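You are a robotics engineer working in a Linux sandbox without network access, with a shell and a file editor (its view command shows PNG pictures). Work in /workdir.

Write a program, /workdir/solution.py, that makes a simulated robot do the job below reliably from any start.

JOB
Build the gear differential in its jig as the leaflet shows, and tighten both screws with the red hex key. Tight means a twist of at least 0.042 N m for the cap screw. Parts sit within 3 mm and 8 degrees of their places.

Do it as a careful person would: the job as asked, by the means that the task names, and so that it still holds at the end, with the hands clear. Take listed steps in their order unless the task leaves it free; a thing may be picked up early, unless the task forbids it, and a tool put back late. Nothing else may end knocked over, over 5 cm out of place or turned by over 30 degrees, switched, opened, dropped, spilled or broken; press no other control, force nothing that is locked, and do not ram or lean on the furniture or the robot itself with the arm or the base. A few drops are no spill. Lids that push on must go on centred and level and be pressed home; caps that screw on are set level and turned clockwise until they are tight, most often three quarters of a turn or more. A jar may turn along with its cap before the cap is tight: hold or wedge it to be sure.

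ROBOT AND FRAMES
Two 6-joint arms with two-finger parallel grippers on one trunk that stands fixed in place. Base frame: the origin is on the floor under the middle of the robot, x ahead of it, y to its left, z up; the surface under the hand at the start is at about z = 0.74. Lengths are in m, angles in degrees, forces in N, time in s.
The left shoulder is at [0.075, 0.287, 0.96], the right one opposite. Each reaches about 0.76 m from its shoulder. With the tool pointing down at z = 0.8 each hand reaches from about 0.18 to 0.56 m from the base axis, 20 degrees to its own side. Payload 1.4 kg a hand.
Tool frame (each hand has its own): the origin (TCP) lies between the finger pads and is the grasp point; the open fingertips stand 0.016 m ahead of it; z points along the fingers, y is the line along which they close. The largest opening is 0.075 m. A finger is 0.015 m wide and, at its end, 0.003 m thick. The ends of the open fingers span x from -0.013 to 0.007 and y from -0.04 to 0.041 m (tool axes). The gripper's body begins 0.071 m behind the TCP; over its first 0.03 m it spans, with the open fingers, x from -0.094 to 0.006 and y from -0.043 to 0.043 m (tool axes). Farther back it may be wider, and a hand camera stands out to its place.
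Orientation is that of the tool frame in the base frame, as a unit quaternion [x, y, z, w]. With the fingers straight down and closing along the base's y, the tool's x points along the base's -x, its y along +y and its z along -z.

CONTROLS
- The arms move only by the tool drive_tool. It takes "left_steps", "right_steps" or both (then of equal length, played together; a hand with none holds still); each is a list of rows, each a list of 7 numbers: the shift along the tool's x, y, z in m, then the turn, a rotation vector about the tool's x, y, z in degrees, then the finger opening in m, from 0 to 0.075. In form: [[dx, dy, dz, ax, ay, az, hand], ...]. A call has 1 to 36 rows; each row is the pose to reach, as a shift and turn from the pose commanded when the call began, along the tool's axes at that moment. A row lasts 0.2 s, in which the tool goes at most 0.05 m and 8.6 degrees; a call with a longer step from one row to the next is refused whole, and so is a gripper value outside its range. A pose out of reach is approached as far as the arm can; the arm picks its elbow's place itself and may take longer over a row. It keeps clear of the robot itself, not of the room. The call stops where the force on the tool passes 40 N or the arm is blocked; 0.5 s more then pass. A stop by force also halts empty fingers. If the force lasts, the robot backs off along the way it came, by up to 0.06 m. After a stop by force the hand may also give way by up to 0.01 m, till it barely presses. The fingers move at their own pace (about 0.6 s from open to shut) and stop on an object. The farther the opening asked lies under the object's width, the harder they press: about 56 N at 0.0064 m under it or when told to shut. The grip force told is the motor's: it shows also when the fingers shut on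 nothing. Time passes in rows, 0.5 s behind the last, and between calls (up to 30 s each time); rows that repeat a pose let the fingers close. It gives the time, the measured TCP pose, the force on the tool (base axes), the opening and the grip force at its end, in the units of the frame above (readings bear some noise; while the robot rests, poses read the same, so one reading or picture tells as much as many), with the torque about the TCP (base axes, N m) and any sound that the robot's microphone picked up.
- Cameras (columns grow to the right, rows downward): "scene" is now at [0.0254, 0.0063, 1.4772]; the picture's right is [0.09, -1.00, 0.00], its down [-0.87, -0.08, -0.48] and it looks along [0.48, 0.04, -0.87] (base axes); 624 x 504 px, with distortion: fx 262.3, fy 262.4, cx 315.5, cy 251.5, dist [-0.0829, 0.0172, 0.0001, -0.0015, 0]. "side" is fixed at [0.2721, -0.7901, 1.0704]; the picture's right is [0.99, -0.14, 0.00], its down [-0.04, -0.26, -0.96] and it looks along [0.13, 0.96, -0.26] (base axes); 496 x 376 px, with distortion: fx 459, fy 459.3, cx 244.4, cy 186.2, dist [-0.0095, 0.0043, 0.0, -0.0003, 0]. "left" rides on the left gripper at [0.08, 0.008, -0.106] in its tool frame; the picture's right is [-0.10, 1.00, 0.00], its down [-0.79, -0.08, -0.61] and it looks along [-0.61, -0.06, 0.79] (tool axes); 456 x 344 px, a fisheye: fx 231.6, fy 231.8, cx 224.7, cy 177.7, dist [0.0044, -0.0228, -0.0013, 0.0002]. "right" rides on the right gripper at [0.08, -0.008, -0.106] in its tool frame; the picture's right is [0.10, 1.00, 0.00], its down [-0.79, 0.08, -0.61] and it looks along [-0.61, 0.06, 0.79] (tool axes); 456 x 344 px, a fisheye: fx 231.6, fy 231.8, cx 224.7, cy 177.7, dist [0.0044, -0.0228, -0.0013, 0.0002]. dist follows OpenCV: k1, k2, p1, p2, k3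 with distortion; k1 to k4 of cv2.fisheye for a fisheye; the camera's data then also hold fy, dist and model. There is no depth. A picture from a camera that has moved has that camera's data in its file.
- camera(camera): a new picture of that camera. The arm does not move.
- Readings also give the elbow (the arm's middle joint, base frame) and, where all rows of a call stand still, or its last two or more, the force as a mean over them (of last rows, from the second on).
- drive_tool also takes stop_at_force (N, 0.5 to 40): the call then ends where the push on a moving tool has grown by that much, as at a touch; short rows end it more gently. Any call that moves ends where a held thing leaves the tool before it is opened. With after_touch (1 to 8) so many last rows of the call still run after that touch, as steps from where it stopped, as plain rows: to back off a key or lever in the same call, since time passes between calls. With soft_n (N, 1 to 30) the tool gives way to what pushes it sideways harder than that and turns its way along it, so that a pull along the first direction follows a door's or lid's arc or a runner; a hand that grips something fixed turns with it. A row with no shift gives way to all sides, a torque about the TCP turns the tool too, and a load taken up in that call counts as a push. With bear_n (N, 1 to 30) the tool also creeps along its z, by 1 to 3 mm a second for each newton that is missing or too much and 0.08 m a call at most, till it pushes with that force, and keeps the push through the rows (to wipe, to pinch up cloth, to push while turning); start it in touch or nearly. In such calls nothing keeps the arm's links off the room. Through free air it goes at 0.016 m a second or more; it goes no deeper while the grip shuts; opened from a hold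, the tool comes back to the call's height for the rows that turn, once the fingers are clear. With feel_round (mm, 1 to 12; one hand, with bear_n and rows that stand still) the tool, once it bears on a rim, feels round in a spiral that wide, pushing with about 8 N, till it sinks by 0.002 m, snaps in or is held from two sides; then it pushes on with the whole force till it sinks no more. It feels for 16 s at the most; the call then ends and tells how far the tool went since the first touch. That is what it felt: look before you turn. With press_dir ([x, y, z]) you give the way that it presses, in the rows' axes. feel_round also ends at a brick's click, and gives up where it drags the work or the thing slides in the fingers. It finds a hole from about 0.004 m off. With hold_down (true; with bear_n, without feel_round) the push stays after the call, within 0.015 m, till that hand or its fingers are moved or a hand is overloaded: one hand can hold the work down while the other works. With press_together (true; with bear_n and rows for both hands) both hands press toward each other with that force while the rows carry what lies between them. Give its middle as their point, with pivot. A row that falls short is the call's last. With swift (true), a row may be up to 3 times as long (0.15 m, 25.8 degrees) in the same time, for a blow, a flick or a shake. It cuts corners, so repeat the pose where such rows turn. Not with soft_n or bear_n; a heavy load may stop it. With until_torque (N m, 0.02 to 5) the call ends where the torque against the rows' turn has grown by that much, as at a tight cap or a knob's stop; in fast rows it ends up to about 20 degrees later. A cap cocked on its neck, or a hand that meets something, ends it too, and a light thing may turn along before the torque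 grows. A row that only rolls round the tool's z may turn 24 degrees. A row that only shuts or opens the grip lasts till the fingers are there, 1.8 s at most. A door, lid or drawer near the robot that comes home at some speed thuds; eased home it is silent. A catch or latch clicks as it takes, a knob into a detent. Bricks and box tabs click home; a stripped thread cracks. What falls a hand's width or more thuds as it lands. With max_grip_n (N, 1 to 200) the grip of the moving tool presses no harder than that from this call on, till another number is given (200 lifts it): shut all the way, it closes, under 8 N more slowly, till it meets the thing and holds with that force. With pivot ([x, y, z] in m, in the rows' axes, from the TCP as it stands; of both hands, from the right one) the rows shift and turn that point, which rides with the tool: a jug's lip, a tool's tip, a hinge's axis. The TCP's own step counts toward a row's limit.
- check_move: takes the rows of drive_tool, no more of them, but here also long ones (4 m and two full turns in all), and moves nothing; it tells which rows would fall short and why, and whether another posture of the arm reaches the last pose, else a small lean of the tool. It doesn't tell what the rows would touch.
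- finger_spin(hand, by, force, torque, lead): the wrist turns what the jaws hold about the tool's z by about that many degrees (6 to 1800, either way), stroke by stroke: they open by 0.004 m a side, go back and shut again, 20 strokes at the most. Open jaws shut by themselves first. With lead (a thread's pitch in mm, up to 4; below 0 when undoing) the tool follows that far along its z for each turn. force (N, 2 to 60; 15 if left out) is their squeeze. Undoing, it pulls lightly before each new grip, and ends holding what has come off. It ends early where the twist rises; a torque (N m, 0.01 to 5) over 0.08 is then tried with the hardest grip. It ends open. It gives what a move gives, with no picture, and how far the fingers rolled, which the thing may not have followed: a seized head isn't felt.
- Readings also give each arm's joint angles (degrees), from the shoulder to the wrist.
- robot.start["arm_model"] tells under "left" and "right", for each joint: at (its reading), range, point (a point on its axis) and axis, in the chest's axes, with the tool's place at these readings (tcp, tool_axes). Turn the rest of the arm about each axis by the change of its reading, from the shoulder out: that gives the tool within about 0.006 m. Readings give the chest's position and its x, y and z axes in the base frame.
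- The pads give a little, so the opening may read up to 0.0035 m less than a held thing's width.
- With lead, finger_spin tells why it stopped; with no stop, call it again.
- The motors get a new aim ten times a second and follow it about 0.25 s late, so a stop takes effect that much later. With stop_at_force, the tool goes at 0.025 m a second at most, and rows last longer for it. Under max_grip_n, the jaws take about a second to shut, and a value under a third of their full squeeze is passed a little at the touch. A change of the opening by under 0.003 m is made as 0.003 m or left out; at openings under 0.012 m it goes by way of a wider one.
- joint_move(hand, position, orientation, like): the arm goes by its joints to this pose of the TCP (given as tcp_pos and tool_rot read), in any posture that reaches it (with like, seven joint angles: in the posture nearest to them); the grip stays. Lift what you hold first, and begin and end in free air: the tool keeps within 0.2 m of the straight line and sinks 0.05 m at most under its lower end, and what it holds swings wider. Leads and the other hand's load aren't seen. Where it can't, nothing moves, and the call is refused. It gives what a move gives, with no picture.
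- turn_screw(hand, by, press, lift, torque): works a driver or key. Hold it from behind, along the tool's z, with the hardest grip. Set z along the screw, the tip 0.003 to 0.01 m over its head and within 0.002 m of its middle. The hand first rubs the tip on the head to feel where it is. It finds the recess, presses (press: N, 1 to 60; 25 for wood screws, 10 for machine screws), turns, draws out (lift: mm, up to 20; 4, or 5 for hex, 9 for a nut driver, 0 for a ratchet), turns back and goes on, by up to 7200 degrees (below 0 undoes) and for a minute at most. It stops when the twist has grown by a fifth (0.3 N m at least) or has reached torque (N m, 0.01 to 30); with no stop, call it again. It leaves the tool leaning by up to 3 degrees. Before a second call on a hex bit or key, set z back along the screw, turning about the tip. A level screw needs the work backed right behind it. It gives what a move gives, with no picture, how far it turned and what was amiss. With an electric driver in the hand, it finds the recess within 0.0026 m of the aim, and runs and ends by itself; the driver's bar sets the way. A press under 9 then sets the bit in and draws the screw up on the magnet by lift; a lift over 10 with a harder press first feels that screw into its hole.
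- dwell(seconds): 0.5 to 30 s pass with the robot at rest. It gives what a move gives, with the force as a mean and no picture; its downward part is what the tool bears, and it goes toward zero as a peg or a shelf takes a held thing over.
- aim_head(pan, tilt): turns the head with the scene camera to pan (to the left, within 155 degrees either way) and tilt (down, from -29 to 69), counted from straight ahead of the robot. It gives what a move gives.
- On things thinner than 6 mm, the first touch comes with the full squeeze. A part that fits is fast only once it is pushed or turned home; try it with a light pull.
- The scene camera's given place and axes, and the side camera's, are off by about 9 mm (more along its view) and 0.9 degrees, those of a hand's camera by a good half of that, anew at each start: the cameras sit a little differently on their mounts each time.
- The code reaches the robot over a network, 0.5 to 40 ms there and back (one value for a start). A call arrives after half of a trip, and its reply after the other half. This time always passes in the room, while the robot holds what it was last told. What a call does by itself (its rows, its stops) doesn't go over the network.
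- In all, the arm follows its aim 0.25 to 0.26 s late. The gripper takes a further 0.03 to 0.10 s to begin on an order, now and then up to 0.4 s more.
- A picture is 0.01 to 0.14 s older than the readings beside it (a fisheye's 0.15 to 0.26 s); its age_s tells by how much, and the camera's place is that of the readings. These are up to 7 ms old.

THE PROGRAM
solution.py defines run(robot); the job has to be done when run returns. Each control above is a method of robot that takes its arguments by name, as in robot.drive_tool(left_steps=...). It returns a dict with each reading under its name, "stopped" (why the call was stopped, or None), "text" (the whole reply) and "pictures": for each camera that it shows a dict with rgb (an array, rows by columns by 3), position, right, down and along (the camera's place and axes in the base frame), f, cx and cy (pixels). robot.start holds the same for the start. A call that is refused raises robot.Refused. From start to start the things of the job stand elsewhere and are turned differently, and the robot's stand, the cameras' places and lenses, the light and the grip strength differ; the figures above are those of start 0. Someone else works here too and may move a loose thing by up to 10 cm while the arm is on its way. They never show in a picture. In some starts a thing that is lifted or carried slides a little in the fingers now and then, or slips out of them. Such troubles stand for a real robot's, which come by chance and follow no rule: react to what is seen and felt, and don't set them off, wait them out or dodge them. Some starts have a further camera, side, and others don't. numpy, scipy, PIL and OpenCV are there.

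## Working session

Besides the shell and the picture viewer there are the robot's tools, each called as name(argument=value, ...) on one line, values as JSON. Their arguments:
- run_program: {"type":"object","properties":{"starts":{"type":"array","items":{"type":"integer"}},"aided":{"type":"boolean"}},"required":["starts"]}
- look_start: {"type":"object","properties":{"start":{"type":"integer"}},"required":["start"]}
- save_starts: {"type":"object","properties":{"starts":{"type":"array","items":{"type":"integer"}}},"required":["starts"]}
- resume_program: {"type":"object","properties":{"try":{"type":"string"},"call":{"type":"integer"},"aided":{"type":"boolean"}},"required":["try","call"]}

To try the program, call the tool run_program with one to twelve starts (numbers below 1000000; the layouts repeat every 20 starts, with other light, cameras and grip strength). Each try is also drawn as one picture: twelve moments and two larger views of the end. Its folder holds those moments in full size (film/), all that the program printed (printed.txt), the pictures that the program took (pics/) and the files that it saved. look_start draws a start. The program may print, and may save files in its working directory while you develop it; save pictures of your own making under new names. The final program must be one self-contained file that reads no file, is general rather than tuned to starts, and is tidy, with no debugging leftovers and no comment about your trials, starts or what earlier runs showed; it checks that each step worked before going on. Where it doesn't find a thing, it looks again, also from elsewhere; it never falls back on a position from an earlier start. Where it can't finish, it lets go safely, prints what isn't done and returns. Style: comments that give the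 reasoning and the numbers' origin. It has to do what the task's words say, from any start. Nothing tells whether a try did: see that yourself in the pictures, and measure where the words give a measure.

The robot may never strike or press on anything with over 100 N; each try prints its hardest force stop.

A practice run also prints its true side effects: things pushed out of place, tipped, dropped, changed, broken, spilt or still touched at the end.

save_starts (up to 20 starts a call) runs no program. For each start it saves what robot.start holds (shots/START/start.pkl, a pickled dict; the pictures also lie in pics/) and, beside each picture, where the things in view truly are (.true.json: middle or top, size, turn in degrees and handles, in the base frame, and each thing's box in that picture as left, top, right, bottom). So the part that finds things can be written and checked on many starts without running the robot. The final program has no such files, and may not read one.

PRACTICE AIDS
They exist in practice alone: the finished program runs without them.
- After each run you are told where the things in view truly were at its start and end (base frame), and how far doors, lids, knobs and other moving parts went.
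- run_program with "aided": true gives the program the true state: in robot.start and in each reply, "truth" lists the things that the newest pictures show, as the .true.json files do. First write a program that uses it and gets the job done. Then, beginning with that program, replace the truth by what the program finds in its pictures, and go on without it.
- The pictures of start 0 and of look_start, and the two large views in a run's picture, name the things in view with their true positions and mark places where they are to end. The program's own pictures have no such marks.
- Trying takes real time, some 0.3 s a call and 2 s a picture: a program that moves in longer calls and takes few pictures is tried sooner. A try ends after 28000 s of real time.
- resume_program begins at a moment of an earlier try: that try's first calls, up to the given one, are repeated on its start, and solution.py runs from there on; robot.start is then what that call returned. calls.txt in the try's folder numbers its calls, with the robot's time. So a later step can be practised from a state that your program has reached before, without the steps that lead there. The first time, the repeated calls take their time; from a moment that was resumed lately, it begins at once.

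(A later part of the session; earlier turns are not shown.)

```bash
cd /workdir; cat src/k_fit.py src/m_job.py src/dev.py go.py build.sh
```

```text
# ---------------------------------------------------------------------------- putting parts in

class Fit:
    """How a part sits on its base and gets there, in mm.

    `at` is its frame in the base's, `folds` the number of turns about its axis that are as good. It begins to
    engage at each of the `heights` over its seat, and is let go at `drop`, where the fingers would meet the case.
    `twist` (degrees) is how far it is wiggled if it does not go in, `push` (N) how hard it is pressed home.
    """

    def __init__(self, base, at, folds, heights, drop=0, twist=0, push=0):
        self.base, self.at, self.folds, self.twist, self.push = base, at, folds, twist * RAD, push
        self.heights, self.drop = np.array(heights) * MM, drop * MM


ROUND = 24  # folds that stand for any turn
FITS = {"case": Fit("jig", spot(0, 0, 28.5, 90), 2, [14.3], twist=5),
        "lower sun": Fit("case", spot(0, 0, -10.3), ROUND, [29.8], 25.3),
        "cross": Fit("case", spot(0, 0, 31.5, 45), 4, [8.8], 5.8, 5),
        "upper sun": Fit("case", spot(0, 0, 73.3) @ frame(R=rx(math.pi)), ROUND, [3], 1.5),
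        "gasket": Fit("case", spot(0, 0, 38.3), 4, [5.7], 3),
        "ring": Fit("case", spot(0, 0, 39.8), 4, [33.5, 4.2], twist=4),
        "first screw": Fit("ring", spot(PITCH / MM, 0, -2.3), ROUND, [9.5]),
        "second screw": Fit("ring", spot(PITCH / MM, 0, -2.3, 180), ROUND, [9.5]),
        "bearing": Fit("ring", spot(0, 0, 9.9), ROUND, [11.1], push=20),
        "cup": Fit("ring", spot(0, 0, 21.2), ROUND, [12.3], twist=35, push=15)}
GAP = 2.5 * MM  # a part is lined up this far over where it engages; heights are known to about a millimetre
# Where a part is offered, against the aim, while it does not go in: holes take it from about 0.5 mm off.
OFFERS = [np.zeros(3)] * 2 + [rz((a + 40 * r) * RAD) @ X * r * MM for r in (0.7, 1.4) for a in (0, 180, 60, 240, 120, 300)]


class Fitter(Handler):
    """Puts the parts in, and checks each."""

    def __init__(self, robot):
        super().__init__(robot)
        self.fits, self.done = dict(FITS), []

    def seat(self, name, fold=0):
        """A part's place on its base as that is known now. The base stands level."""
        fit, base = self.fits[name], self.things[self.fits[name].base]
        T = frame(base.centre(), rz(heading(base.T))) @ frame(-base.shape.mid)
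        return T @ fit.at @ frame(R=rz(2 * math.pi * fold / fit.folds))

    def headroom(self, name):
        """The height over its seat at which a part passes 15 mm over all that is built there."""
        seat = self.seat(name)
        top = max([TABLE] + [apply(t.T, t.shape.skin)[:, 2].max() for t in self.things.values()
                             if t.name in self.done and norm((t.centre() - seat[:3, 3])[:2]) < 0.06])
        return 0.015 + max(self.fits[name].heights[0] + GAP, top - lowest(self.things[name].at(seat)))

    def unsettle(self, turn=0.8):
        """Allows for the case's play in the jig, a millimetre and two or three degrees, after it was touched."""
        for name in self.firm[len(MARKS):]:
            self.world.loosen(self.things[name], spread([0.5, 0.5, 0.05], [0.05, 0.05, turn]))

    def line_up(self, hand, goal, foot, allow, height=GAP, rounds=2):
        """Brings the tool to `height` over the pose goal(), on the arc along which touch_down will take it there.

        `foot` is the point of the held thing that has to be exact.
        """
        thing = self.world.held(hand)
        for _ in range(rounds):
            self.watch(hand)
            if hand.unsure:
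                self.observe(hand, apply(thing.T, foot))
            point = apply(goal() @ self.load(hand)[1], foot)
            way = hand.downward(point)
            hand.settle(lifted(goal(), way * height / way[2]), point + way * height / way[2], allow)

    def enter(self, hand, name, fold, height, floor):
        """Gets the held part started where it engages, at `height` over its seat, and takes it down to `floor`."""
        thing, fit = self.things[name], self.fits[name]
        foot = Z * (thing.shape.lo if thing.T[2, 2] > 0 else thing.shape.hi)
        allow = np.r_[0.3 * MM, 0.3 * MM, MM, RAD, RAD, (0.7 if 1 < fit.folds < ROUND else 3) * RAD]

        def goal(up):
            return lifted(self.seat(name, fold) @ inv(self.load(hand)[1]), offer + up * Z)

        def over():
            return thing.T[2, 3] - self.seat(name)[2, 3]

        for count, offer in enumerate(OFFERS):
            hand.slide(goal(height + GAP + 0.002), 0.008, count == 0)
            hand.unsure |= count in (1, 8)
            self.line_up(hand, lambda: goal(height), foot, allow)
            print("   hover", count, (gap(thing.T, self.seat(name, fold)) * SC).round(1), end="")  #dev
            hand.touch_down(apply(thing.T, foot), over() - height + 0.0015, 1.5)
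            print(" touch", (gap(thing.T, self.seat(name, fold)) * SC).round(1), end="")  #dev
            hand.slide(goal(floor - 0.001), 0.003, False)
            print(" down", (gap(thing.T, self.seat(name, fold)) * SC).round(1), hand.force)  #dev
            for start, end in ((0, 1), (1, 0), (0, -1), (-1, 0)) if fit.twist else ():
                if over() > floor + 0.0018:
                    hand.press_round(goal(floor), apply(thing.T, foot), start * fit.twist, end * fit.twist, 3)
                    print("   twist", (gap(thing.T, self.seat(name, fold)) * SC).round(1), hand.force)  #dev
            self.unsettle()
            if over() < floor + 0.0018:
                return
        hand.withdraw(lifted(hand.tool(), 0.01))
        raise Trouble(f"the {name} does not go in")

    def insert(self, hand, name, fold):
        thing, fit = self.things[name], self.fits[name]
        self.travel(hand, lifted(self.seat(name, fold) @ inv(self.load(hand)[1]), self.headroom(name)))
        self.watch(hand, True)
        hand.unsure |= name == "key"
        for height in fit.heights:
            self.enter(hand, name, fold, height, max(fit.drop, height - 0.006))
        # Folds are alike, so the part's axes are now counted like its base's; a round part keeps its own.
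        seat = self.seat(name)
        seat = turned(seat, seat[:3, 3], (heading(thing.T) - heading(seat)) * (fit.folds == ROUND))
        if fit.heights[-1] - 0.006 > fit.drop:
            hand.slide(lifted(hand.tool(), (seat - thing.T)[:3, 3] + (fit.drop - 0.001) * Z), 0.004, False)
        print("   home", (gap(thing.T, seat) * SC).round(1), hand.force)  #dev
        if name == "key" and thing.T[2, 3] > seat[2, 3] + fit.drop + 0.006:
            raise Trouble("the key sticks high in its holder")
        if name in SCREWS:
            # A screw's tip tends to stay on the edge of the gasket's hole, 2.3 mm short of the thread.
            hand.stir(thing.T[:3, 3], 3, 3)
            print("   stirred", (gap(thing.T, seat) * SC).round(1), hand.force)  #dev
            hand.touch_down(thing.centre(), 0, 0)
        if fit.push:
            hand.touch_down(thing.centre(), 0, fit.push)
            print("   pushed", (gap(thing.T, seat) * SC).round(1), hand.force)  #dev
            hand.touch_down(thing.centre(), 0, 0)
        self.unsettle()
        self.let_go(hand, seat, spread([0.6, 0.6, 0.3], [0.3, 0.3, 1.5]), max(0.03, self.headroom(name) - fit.drop))

    def appraise(self, thing, views):
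        """Fits a part that has been put in, at its seat and above. Returns the score, the part as fitted and its covariance."""
        # Only a screw's head shows, which tells nothing of its tilt; but a screw that leans has its head off.
        loose = spread(1.5, 0.01) if thing.name in SCREWS else spread([1.5, 1.5, 2], [5, 5, 3])
        scene, best = [t for t in self.things.values() if t is not thing], None
        for up in np.r_[0, 0.004:self.fits[thing.name].heights[0] + GAP:0.005]:
            trial = thing.at(lifted(thing.T, up))
            score, cov = fit_thing(trial, views, scene, loose)
            print("   inspect %.0f: %.2f" % (up * 1e3, score), (gap(trial.T, thing.T) * SC).round(1), "off", ((trial.centre() - apply(self.seat(thing.name), thing.shape.mid)) * 1e3).round(1))  #dev
            # The fingers felt it go home, so another place has to fit clearly better.
            if not best or score > best[0] + 0.12:
                best = score, trial, cov
            if best[0] > 0.5:
                break
        return best

    def sits(self, thing):
        """Whether a part is at its seat, as far as the pictures can tell; one that rests on a dowel leans 6 degrees."""
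        off = thing.centre() - apply(self.seat(thing.name), thing.shape.mid)
        if thing.name == "lower sun":
            return abs(off[2]) < 3.5 * MM  # little of it shows, but it gets that deep only with its shaft in the bore
        return (abs(off[2]) < 2.4 * MM and norm(off[:2]) < (2.2 if thing.name in SCREWS else 3.5) * MM
                and HOLDS[thing.name].tilt(thing.T) < (4.5 if thing.name in ("gasket", "ring") else 8))

    def inspect(self, hand, name):
        """Looks at a part that has been put in, from more sides if it seems amiss. Raises Trouble if it is."""
        thing, views = self.things[name], []
        for turns in ((-40, 40), (0, 80, -80)):
            views += self.look_round(thing.centre(), turns, 20 if name == "lower sun" else 40, 0.18, thing, hand=hand)
            gone = [view.scores["case"] < 0.12 for view in views if "case" in view.scores]
            if name not in ("case", "key") and len(gone) > 1 and all(gone):
                raise Spoilt("the case has left the jig")
            score, trial, cov = self.appraise(thing, views)
            dev_thing(self, name, "placed")  #dev
            if score > 0.3 and self.sits(trial):
                return
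        if score > 0.3:
            self.world.put(trial, cov + spread(0.5, 1))
            raise Trouble(f"the {name} does not sit right")
        # It can't be made out here; unless it turns up on the table, the fingers' word has to do.
        try:
            self.hunt(name)
        except Trouble:
            self.world.put(thing, spread(0.6, 1))
        else:
            raise Trouble(f"the {name} has fallen off")

    def fetch(self, name):
        """Takes a part so that it can be put in. Returns the hand and the fold of the seat.

        A part that lies awkwardly is first stood up on a free spot, unless it would hardly stay standing;
        if it can't even be stood up from where it lies, it is laid down elsewhere.
        """
        fit, hold = self.fits[name], HOLDS[name]

        def plans(thing):
            direct = self.plan(thing, self.placing(seats, self.headroom(name) - fit.drop))
            awkward = not direct or hold.sway and hold.tilt(thing.T) > 15 and abs(direct.grip[2, 2]) < math.cos(27 * RAD)
            detour = self.plan(thing, self.resting(thing)) if awkward and name != "key" else None
            return direct, None if direct and detour and hold.tilt(detour.place) > 45 else detour

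        def prospect(thing):
            direct, detour = plans(thing)
            return detour.cost + 2 if detour else direct.cost if direct else 20

        for rounds_left in (3, 2, 1, 0):
            thing = self.study(name)
            seats = [lifted(self.seat(name, fold), fit.drop) for fold in range(fit.folds)]
            direct, detour = plans(thing)
            if detour and rounds_left:
                self.take(thing, detour)
                self.tried.pop()
                self.put_aside(detour.hand, prospect)
            elif direct:
                self.take(thing, direct)
                return direct.hand, [seat is direct.place for seat in seats].index(True)
            else:
                break
        raise Trouble(f"no grip on the {name}")

    def put_in(self, name):
        hand, fold = self.fetch(name)
        self.insert(hand, name, fold)
        self.inspect(hand, name)
        if name in ("case", "ring"):
            self.firm.append(name)


# ---------------------------------------------------------------------------- the whole job

class Builder(Tightener):
    """Takes the leaflet's steps in their order, and each again after a mishap."""

    def steps(self):
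        names = list(FITS)
        return ([(name, self.put_in, name) for name in names[:8]] + [(name + " tight", self.tighten, name) for name in SCREWS]
                + [("key back", self.return_key)] + [(name, self.put_in, name) for name in names[8:]])

    def recover(self):
        """After a mishap: forgets what is lost, gets the hands clear, and puts down what is held but the key."""
        for hand in self.hands:
            thing = self.world.held(hand)
            if thing and not hand.hold.has(hand.opening):
                self.last_seen[thing.name] = thing.centre()
                self.world.forget(thing.name)
                hand.grip(hand.hold.eased)
            if not hand.exact:
                hand.resync()
            if hand.tool()[2, 3] < 0.93:
                hand.withdraw(lifted(hand.tool(), 0.04) if self.world.held(hand) else backed(hand.tool(), 0.04))
        self.unsettle()
        for hand in self.hands:
            if self.world.held(hand) and hand is not self.key_hand():
                self.put_aside(hand)

    def attempt(self, step, *arguments):
        self.tried = []
        for count in range(ATTEMPTS):
            try:
                if count:
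                    self.recover()
                return step(*arguments)
            except Trouble as trouble:
                if isinstance(trouble, Spoilt) or count == ATTEMPTS - 1:
                    raise
                self.stand += 0.008 * isinstance(trouble, TooNear)
                print(f"{trouble}; trying again")

    def build(self):
        if self.table is None:
            self.attempt(self.take_stock)
            dev_mark(self, "stock")  #dev
        for title, *step in self.steps():
            if title not in self.done:
                self.attempt(*step)
                self.done.append(title)
                dev_mark(self, title)  #dev

    def tidy(self):
        """Leaves nothing in the hands and takes them clear, as far as each of these steps can be done."""
        def stow_key(way):
            if self.key_hand():
                self.recover()
                way()

        steps = [self.recover, lambda: stow_key(self.return_key), lambda: stow_key(lambda: self.put_aside(self.key_hand()))]
        for step in steps + [lambda: self.park(self.left), lambda: self.park(self.right)]:
            try:
                step()
            except Trouble as trouble:
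                print(trouble)


ATTEMPTS = 6


def run(robot):
    builder = Builder(robot)
    try:
        builder.build()
    except Trouble as trouble:
        print(f"Stopped, as {trouble}. Not done:", ", ".join(step[0] for step in builder.steps() if step[0] not in builder.done))
    builder.tidy()
import pickle as _pk, time as _tm, os as _os, io as _io
np.set_printoptions(precision=3,suppress=True,linewidth=170)
SC=np.array([1e3,1e3,1e3,57.3,57.3,57.3])
_out=None
def print(*a,**k):
    global _out
    import builtins,sys
    if __name__=='lib' or __name__=='__main__' and 'robot_link' not in sys.argv[0]: return builtins.print(*a,**k)
    if _out is None: _out=open('out.txt','w')
    builtins.print(*a,file=_out,flush=True)
class Rec:
    """dev only: logs calls"""
    def __init__(s,robot):
        s.r=robot;s.start=robot.start;s.Refused=robot.Refused;s.f=open('log.pkl','wb');s.n=0;s.tag=None;s.truth={};s.t=0
        s.put('start',{},robot.start)
    def put(s,name,k,r):
        r=dict(r);s.t=r.get('t',s.t)
        if r.get('truth'):
            s.last_truth=r['truth']
            for n in {t['name'] for t in r['truth']}:
                new=[t for t in r['truth'] if t['name']==n]
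                old=[o for o in s.truth.get(n,[]) if all(norm(np.array(o['centre'])-t['centre'])>.006 for t in new)]
                s.truth[n]=(new+old)[:2 if n in('sun gear','cap screw') else 1]
        if r.get('pictures'): r['pictures']={c:{**p,'rgb':cv2.imencode('.png',p['rgb'])[1]} for c,p in r['pictures'].items() if c=='scene' or name=='start'}
        _pk.dump((name,k,r,s.tag),s.f);s.f.flush()
    def __getattr__(s,name):
        def f(**k):
            try: r=getattr(s.r,name)(**k)
            except s.Refused as e:
                print('REFUSED',name,e);raise
            s.n+=1;s.put(name,k,r)
            if name in('finger_spin','turn_screw') or r.get('stopped') or 'bear_n' in k or 'sound' in r.get('text','') or 'out of reach' in r.get('text',''):
                print('  [%d %s] %s | %s'%(s.n,name,(r.get('stopped') or '')[:110],' ; '.join(l for l in r['text'].split('\n') if not l.startswith(('left_','right_','chest','head pan','stopped','t:','truth')))[:200]))
            return r
        return f
def load_log(d):
    L=[];f=open(d+'/log.pkl','rb')
    while True:
        try: e=_pk.load(f)
        except EOFError: break
        for p in (e[2].get('pictures') or {}).values(): p['rgb']=cv2.imdecode(p['rgb'],1)
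        L.append(e)
    return L
def rpose(r,h): return frame(r[h+'_tcp_pos'],Rotation.from_quat(r[h+'_tool_rot']).as_matrix())
def down(p,yaw=0,pitch=0,side=0): return frame(p,rz(yaw*RAD)@rx(side*RAD)@ry((180-pitch)*RAD))
class _P(_pk.Pickler):
    def persistent_id(s,o):
        if isinstance(o,type) and globals().get(o.__name__) is o and o.__module__ not in('builtins',) and not o.__module__.startswith(('scipy','numpy')): return 'c:'+o.__name__
        if isinstance(o,Rec): return 'robot'
        if isinstance(o,Shape):
            for k,v in SHAPES.items():
                if v is o: return 's:'+k
    def reducer_override(s,o):
        if type(o).__name__ in globals() and globals()[type(o).__name__] is type(o) and hasattr(o,'__dict__') and not type(o).__module__.startswith(('scipy','numpy')):
            d=dict(o.__dict__)
            if 'cache' in d: d['cache']={}
            return (_blank_proxy,(type(o),),d)
        return NotImplemented
import copyreg as _cr
_blank_proxy=object.__new__
def dev_dump(o,f): _P(open(f,'wb')).dump(o)
def dev_load(f,robot=None):
    class U(_pk.Unpickler):
        def persistent_load(s,p): return robot if p=='robot' else SHAPES[p[2:]] if p[0]=='s' else globals()[p[2:]]
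    return U(open(f,'rb')).load()
_t0=_tm.time()
def dev_mark(cell,name):
    cell.ncalls=cell.robot.n;cell.seen_truth=cell.robot.truth
    dev_dump(cell,'cp_%s.pkl'%name.replace(' ','_'))
    import resource
    print('=== CHECKPOINT',name,'call',cell.robot.n,'t',cell.robot.t,'real %.0f cpu %.0f MB %d'%(_tm.time()-_t0,_tm.process_time(),resource.getrusage(0).ru_maxrss/1024))
def dev_resume(robot,run,name):
    c=dev_load('/workdir/runs/%s/cp_%s.pkl'%(run,name.replace(' ','_')),robot);robot.n=c.ncalls;robot.truth=c.seen_truth
    return c
def dev_look(cell,hand,view,wanted):
    n=cell.robot.n;o=[]
    for k,v in view.scores.items():
        if v is None: continue
        f=view.last[k];o.append('%s %.2f'%(k,v)+(' %s v%.1f m%.0f'%((f[0]*SC).round(1),f[1],f[2]) if any(t.name==k for t in wanted) or f[2]>25 else ''))
    print(' look',n,hand.name,'|'.join(o),'' if view.steady else 'UNSTEADY')
    _os.makedirs('v',exist_ok=True);held=cell.world.held(hand)
    dev_dump((view,[t.at(t.T.copy()) for t in cell.things.values()],[t.name for t in wanted]+([held.name] if held else []),hand.tool()),'v/%04d.pkl'%n)
TRUE_NAME={'key':'red hex key','case':'differential case','gasket':'gasket','bearing':'hub bearing','ring':'ring gear','cross':'planet cross','sun':'sun gear','cup':'drive cup','screw':'cap screw'}
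def dev_off(cell):
    j=cell.robot.truth.get('differential jig');J=cell.things['jig'].T
    if not j: return np.eye(4)
    return frame([*j[0]['centre'][:2],TABLE],rz((j[0]['yaw']+90)*RAD))@inv(J)
def dev_thing(cell,name,tag):
    t=cell.things[name];T=dev_off(cell)@t.T;c=apply(T,t.shape.mid);ts=cell.robot.truth.get(TRUE_NAME[KIND[name]],[])
    o='  THING %s %s %s tilt %.0f yaw %.0f'%(name,tag,(c*1e3).round(1),math.acos(np.clip(T[2,2],-1,1))/RAD,math.atan2(T[1,0],T[0,0])/RAD)
    if ts:
        u=min(ts,key=lambda u:norm(u['centre']-c));d=(u['centre']-c)*1e3
        o+=' | truth %s tilt %d yaw %d'%(d.round(1),u['tilt'],u['yaw'])+' BAD'*int(norm(d)>3.5 or abs(u['tilt']-math.acos(np.clip(T[2,2],-1,1))/RAD)>6)
    print(o)
def dev_plan(thing,found):
    cost,hand,hold,grip,opening,place=found
    print("plan",thing.name,hand.name,round(cost,2),(hand.joints_for(thing.T@grip,0)/RAD).round(0),(hand.joints_for(place@grip,0)/RAD).round(0),round(opening,3),"lean %.0f"%(math.acos(min(1,abs(grip[2,2])))/RAD),(apply(inv(grip),hold.point)*1e3).round(1),'to',(place[:3,3]*1e3).round(),'tilt %.0f'%hold.tilt(place))
def dev_screw(cell,name):
    p=cell.head(name);o=[t for t in getattr(cell.robot,'last_truth',[]) if t['name']=='red hex key' or t['name']=='cap screw' and norm(np.array(t['centre'][:2])-apply(dev_off(cell),p)[:2])<.01]
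    if o: print('    truth',[(t['name'][:3],t['centre'][2],t['yaw'],t['tilt']) for t in o])
ATTEMPTS=4
_att=Builder.attempt
def _attempt(self,step,*a):
    try: return _att(self,step,*a)
    except Trouble as t:
        if isinstance(t,Spoilt) or not (a and a[0] in SCREWS+('bearing',)): raise
        print('SKIPPED',a,t);self.recover()
        if a[0] not in self.things: self.world.put(Thing(a[0],SHAPES[KIND[a[0]]],self.seat(a[0])),spread(1,1))
Builder.attempt=_attempt
_run=run
def run(robot):
    import traceback
    try: _run(Rec(robot))
    except Exception: print(traceback.format_exc());raise
_put=Rec.put
def _put2(s,name,k,r):
    _put(s,name,k,r)
    if s.t>2600: print('DEV ABORT');raise SystemError('too long')
Rec.put=_put2
#!/bin/bash
# build.sh exp.py : dev build ; build.sh : final build
cd /workdir
if [ -n "$1" ]; then cat src/[a-z]_*.py src/dev.py "$@" > solution.py
else cat src/[a-z]_*.py | grep -v '#dev' > solution.py; fi
python3 -m py_compile solution.py
```

```bash
cd /workdir; cat src/h_find.py
```

```text
# ---------------------------------------------------------------------------- finding things

def tones(rgb):
    """Log brightness, red over green and green over blue: shade shifts mostly the first."""
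    c = np.log(np.maximum(np.asarray(rgb, np.float32), 0) + 12)
    return np.stack([c[..., 1], c[..., 0] - c[..., 1], c[..., 1] - c[..., 2]], -1)


def within(polygon, xy, margin):
    """Whether points lie inside a convex polygon by at least the margin."""
    inward = unit(np.roll(polygon, 1, 0) - polygon)[:, ::-1] * [1, -1]
    inward *= np.sign((polygon.mean(0) - polygon[0]) @ inward[0])
    return np.all([(xy - p) @ n > margin for p, n in zip(polygon, inward)], 0)


def furniture(view):
    """From a picture of the whole table: its outline, the jig and boards, and the leaflet as an obstacle."""
    step, corner = 0.002, np.array([0.05, -0.9])
    xy = corner + step * np.stack(np.indices((550, 900)), -1)
    px = view.project(np.concatenate([xy, np.full(xy.shape[:2] + (1,), TABLE + 0.008)], -1))
    light, red, yellow = np.moveaxis(tones(view.sample(px)) - tones(WOOD) * [1, 0, 0], -1, 0)
    wood = (light > -0.7) & (red > 0.07) & (red < 0.3) & (yellow > 0.18) & (yellow < 0.6) & view.usable(px)
    wood = cv2.morphologyEx(wood.astype(np.uint8), cv2.MORPH_OPEN, np.ones((5, 5)))
    _, labels, stats, _ = cv2.connectedComponentsWithStats(wood)
    if len(stats) < 2:
        raise Trouble("the table is not in view")
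    hull = cv2.convexHull(cv2.findNonZero(np.isin(labels, 1 + np.flatnonzero(stats[1:, 4] > 0.2 * stats[1:, 4].max())).astype(np.uint8)))
    table = cv2.fillConvexPoly(np.zeros_like(wood), hull, 1) > 0
    white = table & (light > -0.35) & (np.abs(red) < 0.08) & (yellow < 0.16)
    blue = table & (red < -0.1) & (yellow < 0)

    def rectangle(mask, kind, least):
        """The place, within 45 degrees of square, where the kind's outline has most of `mask` in it and least round it."""
        half, best = SHAPES[kind].hi[:2], (least, None)
        grid = step * (np.stack(np.indices((141, 141)), -1) - 70)
        for yaw in np.arange(-44, 45, 2) * RAD:
            out = (np.abs(grid @ rz(yaw)[:2, :2]) - half).max(-1)
            inner, outer = (out < 0) & (out > -0.025), (out > 0) & (out < 0.015)
            match = cv2.filter2D(mask.astype(np.float32), -1, inner / inner.sum() - outer / outer.sum())
            if match.max() > best[0]:
                best = match.max(), frame([*xy.reshape(-1, 2)[match.argmax()], TABLE], rz(yaw))
        if best[1] is None:
            raise Trouble(f"no {kind} in view")
        return best[1], (np.abs((xy - best[1][:2, 3]) @ best[1][:2, :2]) - half).max(-1) < 0.02

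    marks, boards = [Thing("jig", SHAPES["jig"], rectangle(blue, "jig", 0.3)[0])], []
    for _ in range(2):
        T, covered = rectangle(white & (xy[..., 0] < marks[0].T[0, 3] + 0.16), "gear board", 0.45)
        white &= ~covered
        # The green gasket and the blue bearing tell the flange board.
        boards.append(((covered & (red < -0.15)).sum(), T))
    marks += [Thing(name, SHAPES[name], T) for name, (_, T) in zip(MARKS[1:], sorted(boards, key=lambda b: b[0]))]
    for thing in marks:
        fit_thing(thing, [view], [], spread([3, 3, 0.01], [0.01, 0.01, 2]), (2, 2))
    print("marks", [((t.T[:2, 3] * 1e3).round(1), round(rotvec(t.T)[2] / RAD, 1)) for t in marks])  #dev

    # The leaflet is the large white patch that is left; its foot is the patch's longest edge that faces the robot.
    sheet = cv2.morphologyEx(white.astype(np.uint8), cv2.MORPH_OPEN, np.ones((3, 3)))
    _, labels, stats, _ = cv2.connectedComponentsWithStats(sheet)
    walls = []
    if len(stats) > 1 and stats[1:, 4].max() * step ** 2 > 0.01:
        ring = cv2.convexHull(cv2.findNonZero((labels == 1 + stats[1:, 4].argmax()).astype(np.uint8)))
        ring = corner + step * cv2.approxPolyDP(ring, 4, True)[:, 0, ::-1]
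        a, b = max(((a, b) for a, b in zip(ring, np.roll(ring, 1, 0)) if (a + b)[0] / 2 < ring[:, 0].mean()),
                   key=lambda edge: abs(edge[0][1] - edge[1][1]))
        half = max(norm(b - a) / MM / 2, 210) + 10
        # It stands 270 mm high and leans back by some 27 degrees; the block is a little steeper.
        block = Block("white", [(x, y, z) for z, front in ((0, -5), (280, 110)) for x, y in
                                ((front, -half), (220, -half), (220, half), (front, half))])
        walls = [Thing("leaflet", Shape([block], 20), frame([*(a + b) / 2, TABLE], rz(math.atan((a - b)[0] / (b - a)[1]))))]
    return corner + step * hull[:, 0, ::-1], marks, walls


def level(view, boards):
    """Corrects the camera's height, which is told too roughly for the scale, by the boards' known size."""
    for board in boards:
        ray, cov = board.centre() - view.T[:3, 3], spread(2, [0.3, 0.3, 1])
        cov[:3, :3] += np.outer(ray, ray) * 0.04 ** 2
        fit_thing(board, [view], [], cov, (3, 2, 2))
    view.T = lifted(view.T, TABLE - np.mean([board.T[2, 3] for board in boards]))


# Ranges of the three tones, brightness counted from the wood's, that each colour takes in light and shade.
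HUES = dict(orange=((-9, 9), (0.36, 9), (0.55, 9)), glare=((-0.2, 9), (0.1, 0.4), (0.3, 9)), red=((-9, 9), (0.7, 9), (-9, 0.5)),
            gold=((-1.2, 9), (0.1, 0.4), (0.5, 9)), brass=((-1.6, 9), (0.05, 0.45), (0.22, 9)),
            green=((-9, 9), (-9, -0.25), (0.05, 9)), cyan=((-9, 9), (-9, -0.18), (-9, 0.05)),
            grey=((-1.3, 9), (-0.08, 0.08), (-0.12, 0.15)), dark=((-9, -0.7), (-0.15, 0.2), (-0.2, 0.28)))
# Each kind's colours, the telling one first; the kinds that are easiest to tell come first.
LOOKS = {"key": ("red", "grey"), "case": ("orange", "glare"), "gasket": ("green",), "bearing": ("cyan", "grey"),
         "ring": ("dark", "grey"), "cross": ("gold", "brass", "dark", "grey"), "sun": ("grey", "dark"),
         "cup": ("brass",), "screw": ("dark", "grey")}


class Clues:
    """What a view shows that the table and the known things don't explain."""

    def __init__(self, view, marks, others, table):
        self.view, self.cache, free, eye = view, {}, view.free > 0, view.T[:3, 3]
        self.rays = view.rays(np.stack(np.indices(free.shape)[::-1], -1)).astype(np.float32)
        painted, depth, which = np.zeros(view.rgb.shape, np.float32), np.zeros(free.shape), np.full(free.shape, 99)
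        depth[free], painted[free], which[free] = trace(marks + others + view.own, eye, self.rays[free])
        window, bright = np.ones((5, 5)), tones(WOOD) * np.float32([1, 0, 0])
        self.valid = cv2.erode((which < len(marks)).astype(np.float32), window)
        self.tones, due = tones(view.smooth(0.6)) - bright, tones(painted) - bright
        beyond = ~within(table, eye[:2] + depth[..., None] * self.rays[..., :2], 0.015)
        flats = [(np.abs(painted - PAINT[paint]) < 1).all(-1) & ~beyond for paint in ("wood", "white", "blue")]
        # The arm's shadow and the lens's falloff change slowly across the picture, so they are taken out.
        seen = self.tones.copy()
        for flat in flats:
            plain = flat & (self.valid > 0) & (np.abs(self.tones - due) < [0.9, 0.12, 0.25]).all(-1)
            sums = cv2.GaussianBlur(np.dstack([(self.tones - due) * plain[..., None], plain]).astype(np.float32), (0, 0), 14)
            seen[flat] -= (sums[..., :3] / (sums[..., 3:] + 0.01))[flat]
        # The fixtures' walls may show any grey, the jig's also its blue, and the room any grey or brown.
        rough, low, high = sum(flats) == 0, due.copy(), due.copy()
        low[rough], high[rough] = (-9, -0.03, -0.05), (9, 0.05, 0.1)
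        low[rough & (which == 0)], high[beyond] = (-9, -0.6, -0.5), (9, 0.3, 0.6)
        off = seen - seen.clip(cv2.erode(low, window), cv2.dilate(high, window))
        # Wood in a thing's shadow is darker and yellower.
        shade = flats[0] * off[..., 0].clip(-0.9, 0)
        off -= shade[..., None] * np.float32([0.7, -0.04, -0.2])
        self.odd = 1 - np.exp(-((off / [0.22, 0.12, 0.2]) ** 2).sum(-1) ** 2).astype(np.float32)
        tint = off / np.float32([0.25, 0.05, 0.1])
        self.tint = (tint / np.sqrt(1 + (tint ** 2).sum(-1, keepdims=True))).astype(np.float32)
        self.telling = 1 - 0.8 * cv2.dilate(rough.astype(np.float32), window)

    def hide(self, thing):
        mask = np.zeros(self.valid.shape, np.uint8)
        cv2.fillConvexPoly(mask, cv2.convexHull(self.view.project(apply(thing.T, thing.shape.skin)).astype(np.int32)), 1)
        near = mask > 0
        mask[near] = trace([thing], self.view.T[:3, 3], self.rays[near])[2] >= 0
        self.valid[cv2.dilate(mask, np.ones((7, 7))) > 0] = 0

    def evidence(self, hues):
        """For each pixel from -1, surely not, to 1, surely a thing of these colours."""
        if hues not in self.cache:
            fits = 0
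            for low, high in (np.float32(HUES[hue]).T for hue in hues):
                off = (self.tones - self.tones.clip(low, high)) / np.float32([0.2, 0.06, 0.1])
                fits = np.maximum(fits, np.exp(-(off ** 2).sum(-1)))
            self.cache = {hues: self.odd * (1.3 * fits - 0.3) - (1 - self.odd) * (1 - fits + 0.4 * fits * self.telling)}
        return self.valid * self.cache[hues]

    def at(self, picture, pts):
        px = self.view.project(pts).astype(np.float32)
        return cv2.remap(picture, px.reshape(-1, px.shape[-2], 2), None, cv2.INTER_LINEAR).reshape(px.shape[:-1] + picture.shape[2:])


# How many times a kind looks nearly the same in one turn about its axis (0: from all sides), and in how many
# of those it truly is the same.
FOLDS = {"case": (0, 2), "sun": (0, 0), "cross": (4, 4), "gasket": (0, 4), "ring": (0, 4), "bearing": (0, 0),
         "cup": (0, 2), "screw": (0, 0), "key": (2, 2)}
REVERSIBLE = ("cross", "gasket")


def attitudes(folds, most):
    """Orientations about 15 degrees apart, tilted by up to `most` degrees."""
    found = []
    for tilt in np.arange(0, most + 1, 15) * RAD:
        for way in np.linspace(0, 2 * math.pi, max(1, round(24 * math.sin(tilt))), endpoint=False):
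            found += [rz(way) @ ry(tilt) @ rz(spin * RAD - way) for spin in (range(0, 360 // folds, 15) if folds else (0,))]
    return np.array(found)


def across(ray):
    """Two axes square to a ray that points down."""
    side = unit(np.cross(ray, X))
    return np.array([side, np.cross(unit(ray), side)])


class Finder:
    """Finds loose parts in views whose cameras are known: by colour, then by silhouette, then by edges."""

    def __init__(self, views, marks, others, table, near=(0.45, 0), reach=0.62):
        self.known = marks + others
        self.clues = [Clues(view, marks, others, table) for view in views]
        x, y = (np.arange(c - reach, c + reach, 0.003) for c in near[:2])
        self.floor = np.stack(np.meshgrid(x[(x > 0.1) & (x < 0.78)], y, [TABLE], indexing="ij"), -1)[:, :, 0]
        self.open = within(table, self.floor[..., :2], 0.01)

    def spots(self, kind, count):
        """The places where most views agree on a patch of the kind's telling colour and size."""
        shape, votes = SHAPES[kind], []
        size = min(shape.hi[1], 0.014)
        maps = []
        for clue in self.clues:
            seen, blur = clue.evidence(LOOKS[kind][:1]).clip(0), max(1, 0.6 * size * clue.view.f[0] / 0.25)
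            maps.append(cv2.GaussianBlur(seen, (0, 0), blur) - 0.8 * cv2.GaussianBlur(seen, (0, 0), 4 * blur))
        heights = np.r_[0.006, 0.015, shape.skin[:, 2].mean() + np.array([0, 0.008, 0.016])]
        for height in heights:
            total, weight = 0, 0.5
            for clue, picture in zip(self.clues, maps):
                pts = self.floor + height * Z
                near = np.minimum(1, (0.27 / norm(pts - clue.view.T[:3, 3], axis=-1)) ** 3)
                seen, valid = np.moveaxis(clue.at(np.dstack([picture, clue.valid]), pts), -1, 0)
                total, weight = total + near * seen, weight + near * valid
            votes.append(total / weight * self.open)
        level, votes, found = np.argmax(votes, 0), np.max(votes, 0), []
        while len(found) < count and votes.max() > 0.03:
            i = np.unravel_index(votes.argmax(), votes.shape)
            found.append(self.floor[i] + heights[level[i]] * Z)
            print("   spot", kind, (found[-1] * 1e3).round(0), votes.max().round(2))  #dev
            votes[norm(self.floor - self.floor[i], axis=-1) < shape.radius + 0.003] = 0
        return found

    def witnesses(self, point, radius):
        """Up to five clues that show the point well, from sides as different as may be."""
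        ball = point + radius * np.r_[np.eye(3), -np.eye(3), [[0, 0, 0]]]
        pool = [(clue.at(clue.valid, ball).mean() * 0.25 / norm(clue.view.T[:3, 3] - point), clue) for clue in self.clues]
        chosen = []
        while pool and len(chosen) < 5:
            def worth(entry):
                ways = [unit(clue.view.T[:3, 3] - point) for clue in [entry[1]] + chosen]
                return entry[0] * min([1] + [0.3 + 2 * norm(way - ways[0]) for way in ways[1:]])
            best = max(pool, key=worth)
            if worth(best) < 0.2:
                break
            pool.remove(best)
            chosen.append(best[1])
        return chosen

    def poses(self, kind, point, clues):
        """Poses near `point`, the best first, by how well their silhouettes and dark patches match the clues."""
        shape, turns = SHAPES[kind], attitudes(FOLDS[kind][0], 180 if kind == "sun" else 105)
        anchor = shape.skin.mean(0)
        cell = min(0.0032, norm(shape.skin - anchor, axis=1).max() / 11.4)
        grains = np.stack(np.meshgrid(*[np.arange(lo, hi + cell / 2, 0.6 * cell) for lo, hi in zip(shape.lo, shape.hi)]), -1).reshape(-1, 3)
        grains = grains[(np.abs(shape.distance(grains) + 0.5 * cell) < 0.6 * cell) & (norm(grains - anchor, axis=1) < 12.4 * cell)]
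        light, grains = tones(shape.colour)[np.abs([p.distance(grains) for p in shape.pieces]).argmin(0), 0], grains - anchor
        reach = math.ceil((0.006 + 0.4 * shape.radius) / cell)
        # Whatever its attitude, a part rests on the table, a board or a stand: 0 to 20 mm up.
        shifts = np.stack(np.meshgrid(*[np.arange(-reach, reach + 1) * cell] * 2, np.arange(0, 0.0201, max(0.002, cell))), -1).reshape(-1, 3)
        rests = np.c_[np.tile(point[:2], (len(turns), 1)), TABLE - (turns[:, 2] @ (shape.skin - anchor).T).min(1)]
        total, area = np.zeros((len(turns), len(shifts)), np.float32), 0
        for clue in clues:
            eye = clue.view.T[:3, 3]
            ray, axes, span = unit(point - eye), across(point - eye), 3 * reach + 12
            pts = point + cell * (np.stack(np.indices((2 * span + 1,) * 2), -1) - span) @ axes
            seen, bright = clue.at(clue.evidence(LOOKS[kind]), pts), clue.at(clue.tones[..., 0].copy(), pts)
            bright = seen.clip(0) * (bright - (bright * seen.clip(0)).sum() / (seen.clip(0).sum() + 1e-6)).clip(-1, 1)
            windows = np.lib.stride_tricks.sliding_window_view(np.dstack([seen, bright]), (25, 25), (0, 1)).reshape(-1, 1250)
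            masks = np.zeros((len(turns), 2, 625), np.float32)
            for mask, R in zip(masks, turns):
                order = np.argsort(-grains @ (ray @ R))
                cells = np.rint(grains[order] @ (axes @ R / cell).T + 12).astype(int) @ [25, 1]
                mask[0, cells], mask[1, cells] = 1, light[order]
                mask[1] -= mask[0] * mask[1].sum() / mask[0].sum()
            weight, seen_as = norm(point - eye) ** -2, np.r_[axes * norm(point - eye) / cell, [ray]]
            offsets = seen_as @ shifts.T
            for row, rest, match in zip(total, rests, masks.reshape(-1, 1250) @ windows.T):
                places = offsets + (seen_as @ (rest - eye))[:, None]
                u, v = (places[:2] / places[2] + 3 * reach + 0.5).astype(int).clip(0, 6 * reach)
                row += weight * match[u * (6 * reach + 1) + v]
            area += weight * masks[:, 0].sum(1).mean()
        best = total.max(1) / area
        best += 0.25 - max(0.1, best.max())
        while best.max() > 0:
            # Most parts stand upright, so that is tried first.
            i = (best + (turns[:, 2, 2] > 0.999) * (best > 0)).argmax()
            yield frame(rests[i] + shifts[total[i].argmax()], turns[i]) @ frame(-anchor)
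            ways = turns[:, :, 2] @ turns[i][:, 2]
            best[(np.abs(ways) if kind in REVERSIBLE else ways) > (0.98 if turns[i, 2, 2] > 0.999 else 0.93)] = 0

    def lying_cup(self, point, clues):
        """The cup's pose if it lies near `point`.

        Brass mirrors what is round it and has no one colour, but each colour on its mantle runs the mantle's whole
        length, unless the slot breaks it.
        """
        shape, rng = SHAPES["cup"], np.random.default_rng(0)
        radius, sines, lengths = shape.hi[0], np.linspace(-0.9, 0.9, 10)[:, None], np.linspace(-10, 10, 9)[:, None] * MM

        def stripes(tries):
            axes, total = np.c_[np.cos(tries[:, 3]), np.sin(tries[:, 3]), 0 * tries[:, 3]][:, None], 0
            for clue in clues:
                side = unit(np.cross(axes, clue.view.T[:3, 3] - point))
                girth = tries[:, None, :3] + radius * (sines * side + np.sqrt(1 - sines ** 2) * np.cross(side, axes))
                tint = clue.at(clue.tint * clue.valid[..., None], girth[:, :, None] + lengths * axes[:, None])
                total = total + norm(tint.mean(2), axis=-1).mean(1) / norm(clue.view.T[:3, 3] - point)
            return total

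        best = np.array([[*point[:2], TABLE + radius + floor, angle] for floor in (0, 7.8 * MM) for angle in np.arange(8) * math.pi / 8])
        for size, count in ((6, 3000), (3, 800), (1.5, 400), (0.7, 300), (0.3, 200)):
            tries = best[rng.integers(len(best), size=count)] + size * np.array([MM, MM, 0, 2.5 * RAD]) * rng.standard_normal((count, 4))
            best = tries[np.argsort(-stripes(tries))[:12]]
        T = frame(best[0, :3], rz(best[0, 3]) @ ry(90 * RAD))
        spins = np.arange(0, 360, 10) * RAD
        normals, breaks = np.c_[np.cos(spins), np.sin(spins), 0 * spins], np.zeros((2, len(spins)))
        mantle = apply(T, radius * normals[:, None] + np.array([-7.5, -6, -4.5, -1, 0, 1, 4.5, 6, 7.5])[:, None] * MM * Z)
        for clue in clues:
            facing = (normals @ T[:3, :3].T @ unit(clue.view.T[:3, 3] - point) - 0.35).clip(0, 0.3) * clue.at(clue.valid, mantle).min(1)
            thirds = clue.at(clue.tones / np.float32([1, 0.5, 0.8]), mantle).reshape(-1, 3, 3, 3).mean(2)
            breaks += facing * np.minimum(norm(thirds[:, ::2] - thirds[:, 1:2], axis=-1), 0.6).T ** 2
        breaks = breaks[:, :18] + breaks[:, 18:]
        breaks = breaks + np.roll(breaks, 1, 1) + np.roll(breaks, -1, 1)
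        end, spin = np.unravel_index(breaks.argmax(), breaks.shape)
        self.dbg = breaks.max(1).round(3)  #dev
        print("     lying cup", self.dbg, round(best[0, 3] / RAD), end)  #dev
        return T @ frame(R=rz(spins[spin]) @ rx(math.pi * (1 - end))) @ frame(-shape.mid)

    def refine(self, thing, views):
        """Fits a part's edges. Returns the share of them that shows, and the covariance of its pose."""
        rough, true = FOLDS[thing.name]
        fit_thing(thing, views, self.known, spread(2, 6), (3, 3, 2))
        if true and not rough:
            spins = [thing.at(thing.T @ frame(R=rz(a * RAD))) for a in range(0, 360 // true, 9)]
            scores = np.array([agreement([Edges(view, t, self.known, 200) for view in views]) for t in spins])
            peaks = np.argsort(-scores * (scores >= np.maximum(np.roll(scores, 1), np.roll(scores, -1))))[:3]
            thing.T = max((spins[i] for i in peaks), key=lambda t: fit_thing(t, views, self.known, spread(2, 5), (3, 2))[0]).T
        score, cov = fit_thing(thing, views, self.known, spread(2, 5), (2, 2))
        # A part that stands level is known better than pictures can tell.
        slant = np.cross(thing.T[:3, 2], Z) * np.sign(thing.T[2, 2])
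        if norm(slant) < 8 * RAD:
            level = thing.at(nudge(thing.T @ frame(thing.shape.mid), np.r_[0, 0, 0, slant]) @ frame(-thing.shape.mid))
            fit = fit_thing(level, views, self.known, spread(2, [0.3, 0.3, 3]), (2, 2))
            if fit[0] > score - 0.02 - 0.06 * (1 - norm(slant) / (8 * RAD)):
                thing.T, (score, cov) = level.T, fit
        if thing.name in REVERSIBLE and thing.T[2, 2] < 0:
            thing.T = thing.T @ frame(2 * thing.shape.mid, rx(math.pi))
        return score, cov

    def cover(self, thing, clues):
        """The evidence within a part's silhouette, less the like evidence just outside it, as a share of its
        area, and how many views' worth of that area is not hidden."""
        grid, total, area, shown = 1.3 * thing.shape.radius * (np.stack(np.indices((61, 61)), -1) / 30 - 1), 0, 1e-9, 0
        for clue in clues:
            eye = clue.view.T[:3, 3]
            pts = thing.centre() + grid @ across(thing.centre() - eye)
            inside = (trace([thing], eye, unit(pts - eye).reshape(-1, 3))[2] >= 0).reshape(61, 61)
            rim = (cv2.dilate(inside.astype(np.uint8), np.ones((9, 9))) > 0) & ~inside
            seen, weight = clue.at(clue.evidence(LOOKS[thing.name]), pts), norm(thing.centre() - eye) ** -2
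            total += weight * (seen[inside].sum() - seen[rim].clip(0).sum())
            valid = clue.at(clue.valid, pts)[inside].sum()
            area, shown = area + weight * (valid + 0.1 * inside.sum()), shown + valid / (inside.sum() + 1)
        return total / area, shown

    def merit(self, thing, score, clues):
        """How well a part, of whose edges the share `score` shows, is borne out: 0.7 to 1.2 for true ones."""
        # It has to rest on something, without sinking into anything.
        rest = min([lowest(thing) - TABLE] + [apart(thing, other) for other in self.known])
        cover, shown = self.cover(thing, clues)
        print("     pose %.2f %.2f" % (cover, score), len(clues), round(shown, 1), (thing.centre() * 1e3).round(1), "tilt %.0f" % (math.acos(thing.T[2, 2]) / RAD), "rest %.1f" % (rest * 1e3))  #dev
        return (score + 0.4 * cover) * min(1, 0.5 + 0.2 * shown) - 0.04 * max(0, rest / MM - 2) - 0.08 * max(0, -rest / MM - 1.5)

    def identify(self, kind, point):
        """The part of a kind that best fits what is seen at `point`, in a list, as (merit, part, covariance)."""
        clues, fits = self.witnesses(point, SHAPES[kind].hi[1]), []
        if len(clues) < 2:
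            return []
        for T in itertools.islice(self.poses(kind, point, clues), 8):
            if len(fits) >= 4 and max(fit[0] for fit in fits) > 0.75:
                break
            thing = Thing(kind, SHAPES[kind], T)
            score, cov = self.refine(thing, [clue.view for clue in clues])
            fits.append((self.merit(thing, score, clues), thing, cov))
        if kind == "cup":
            # A lying cup's edges are faint, so it falls short of a standing one's merit by about 0.3.
            thing = Thing(kind, SHAPES[kind], self.lying_cup(point, clues))
            score = agreement([Edges(clue.view, thing, self.known) for clue in clues])
            fits = [fit for fit in fits if fit[1].T[2, 2] > 0.7]
            fits.append((self.merit(thing, score, clues) + 0.3, thing, spread([0.7, 0.7, 0.2], [0.5, 0.5, 1.5])))
        return sorted(fits, key=lambda fit: -fit[0])[:1]

    def find(self, kind, count=1):
        """Up to `count` parts of a kind, each as (merit, part, covariance)."""
        found = []
        for point in self.spots(kind, 3 * count + 1):
            sure = [thing for merit, thing, _ in found if merit > 0.8]
            if len(sure) < count and all(norm(thing.centre() - point) > thing.shape.radius for thing in sure):
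                found += self.identify(kind, point)
        chosen = []
        for merit, thing, cov in sorted(found, key=lambda fit: -fit[0]):
            distinct = all(norm(thing.centre() - c[1].centre()) > 1.2 * thing.shape.hi[1] and apart(thing, c[1]) > -0.003 for c in chosen)
            if merit > (0.6 if kind == "screw" else 0.45) and len(chosen) < count and distinct:
                chosen.append((merit, thing, cov))
        for _, thing, _ in chosen:
            self.known = self.known + [Thing(f"{kind} {len(self.known)}", thing.shape, thing.T)]
            for clue in self.clues:
                clue.hide(thing)
        return chosen
```

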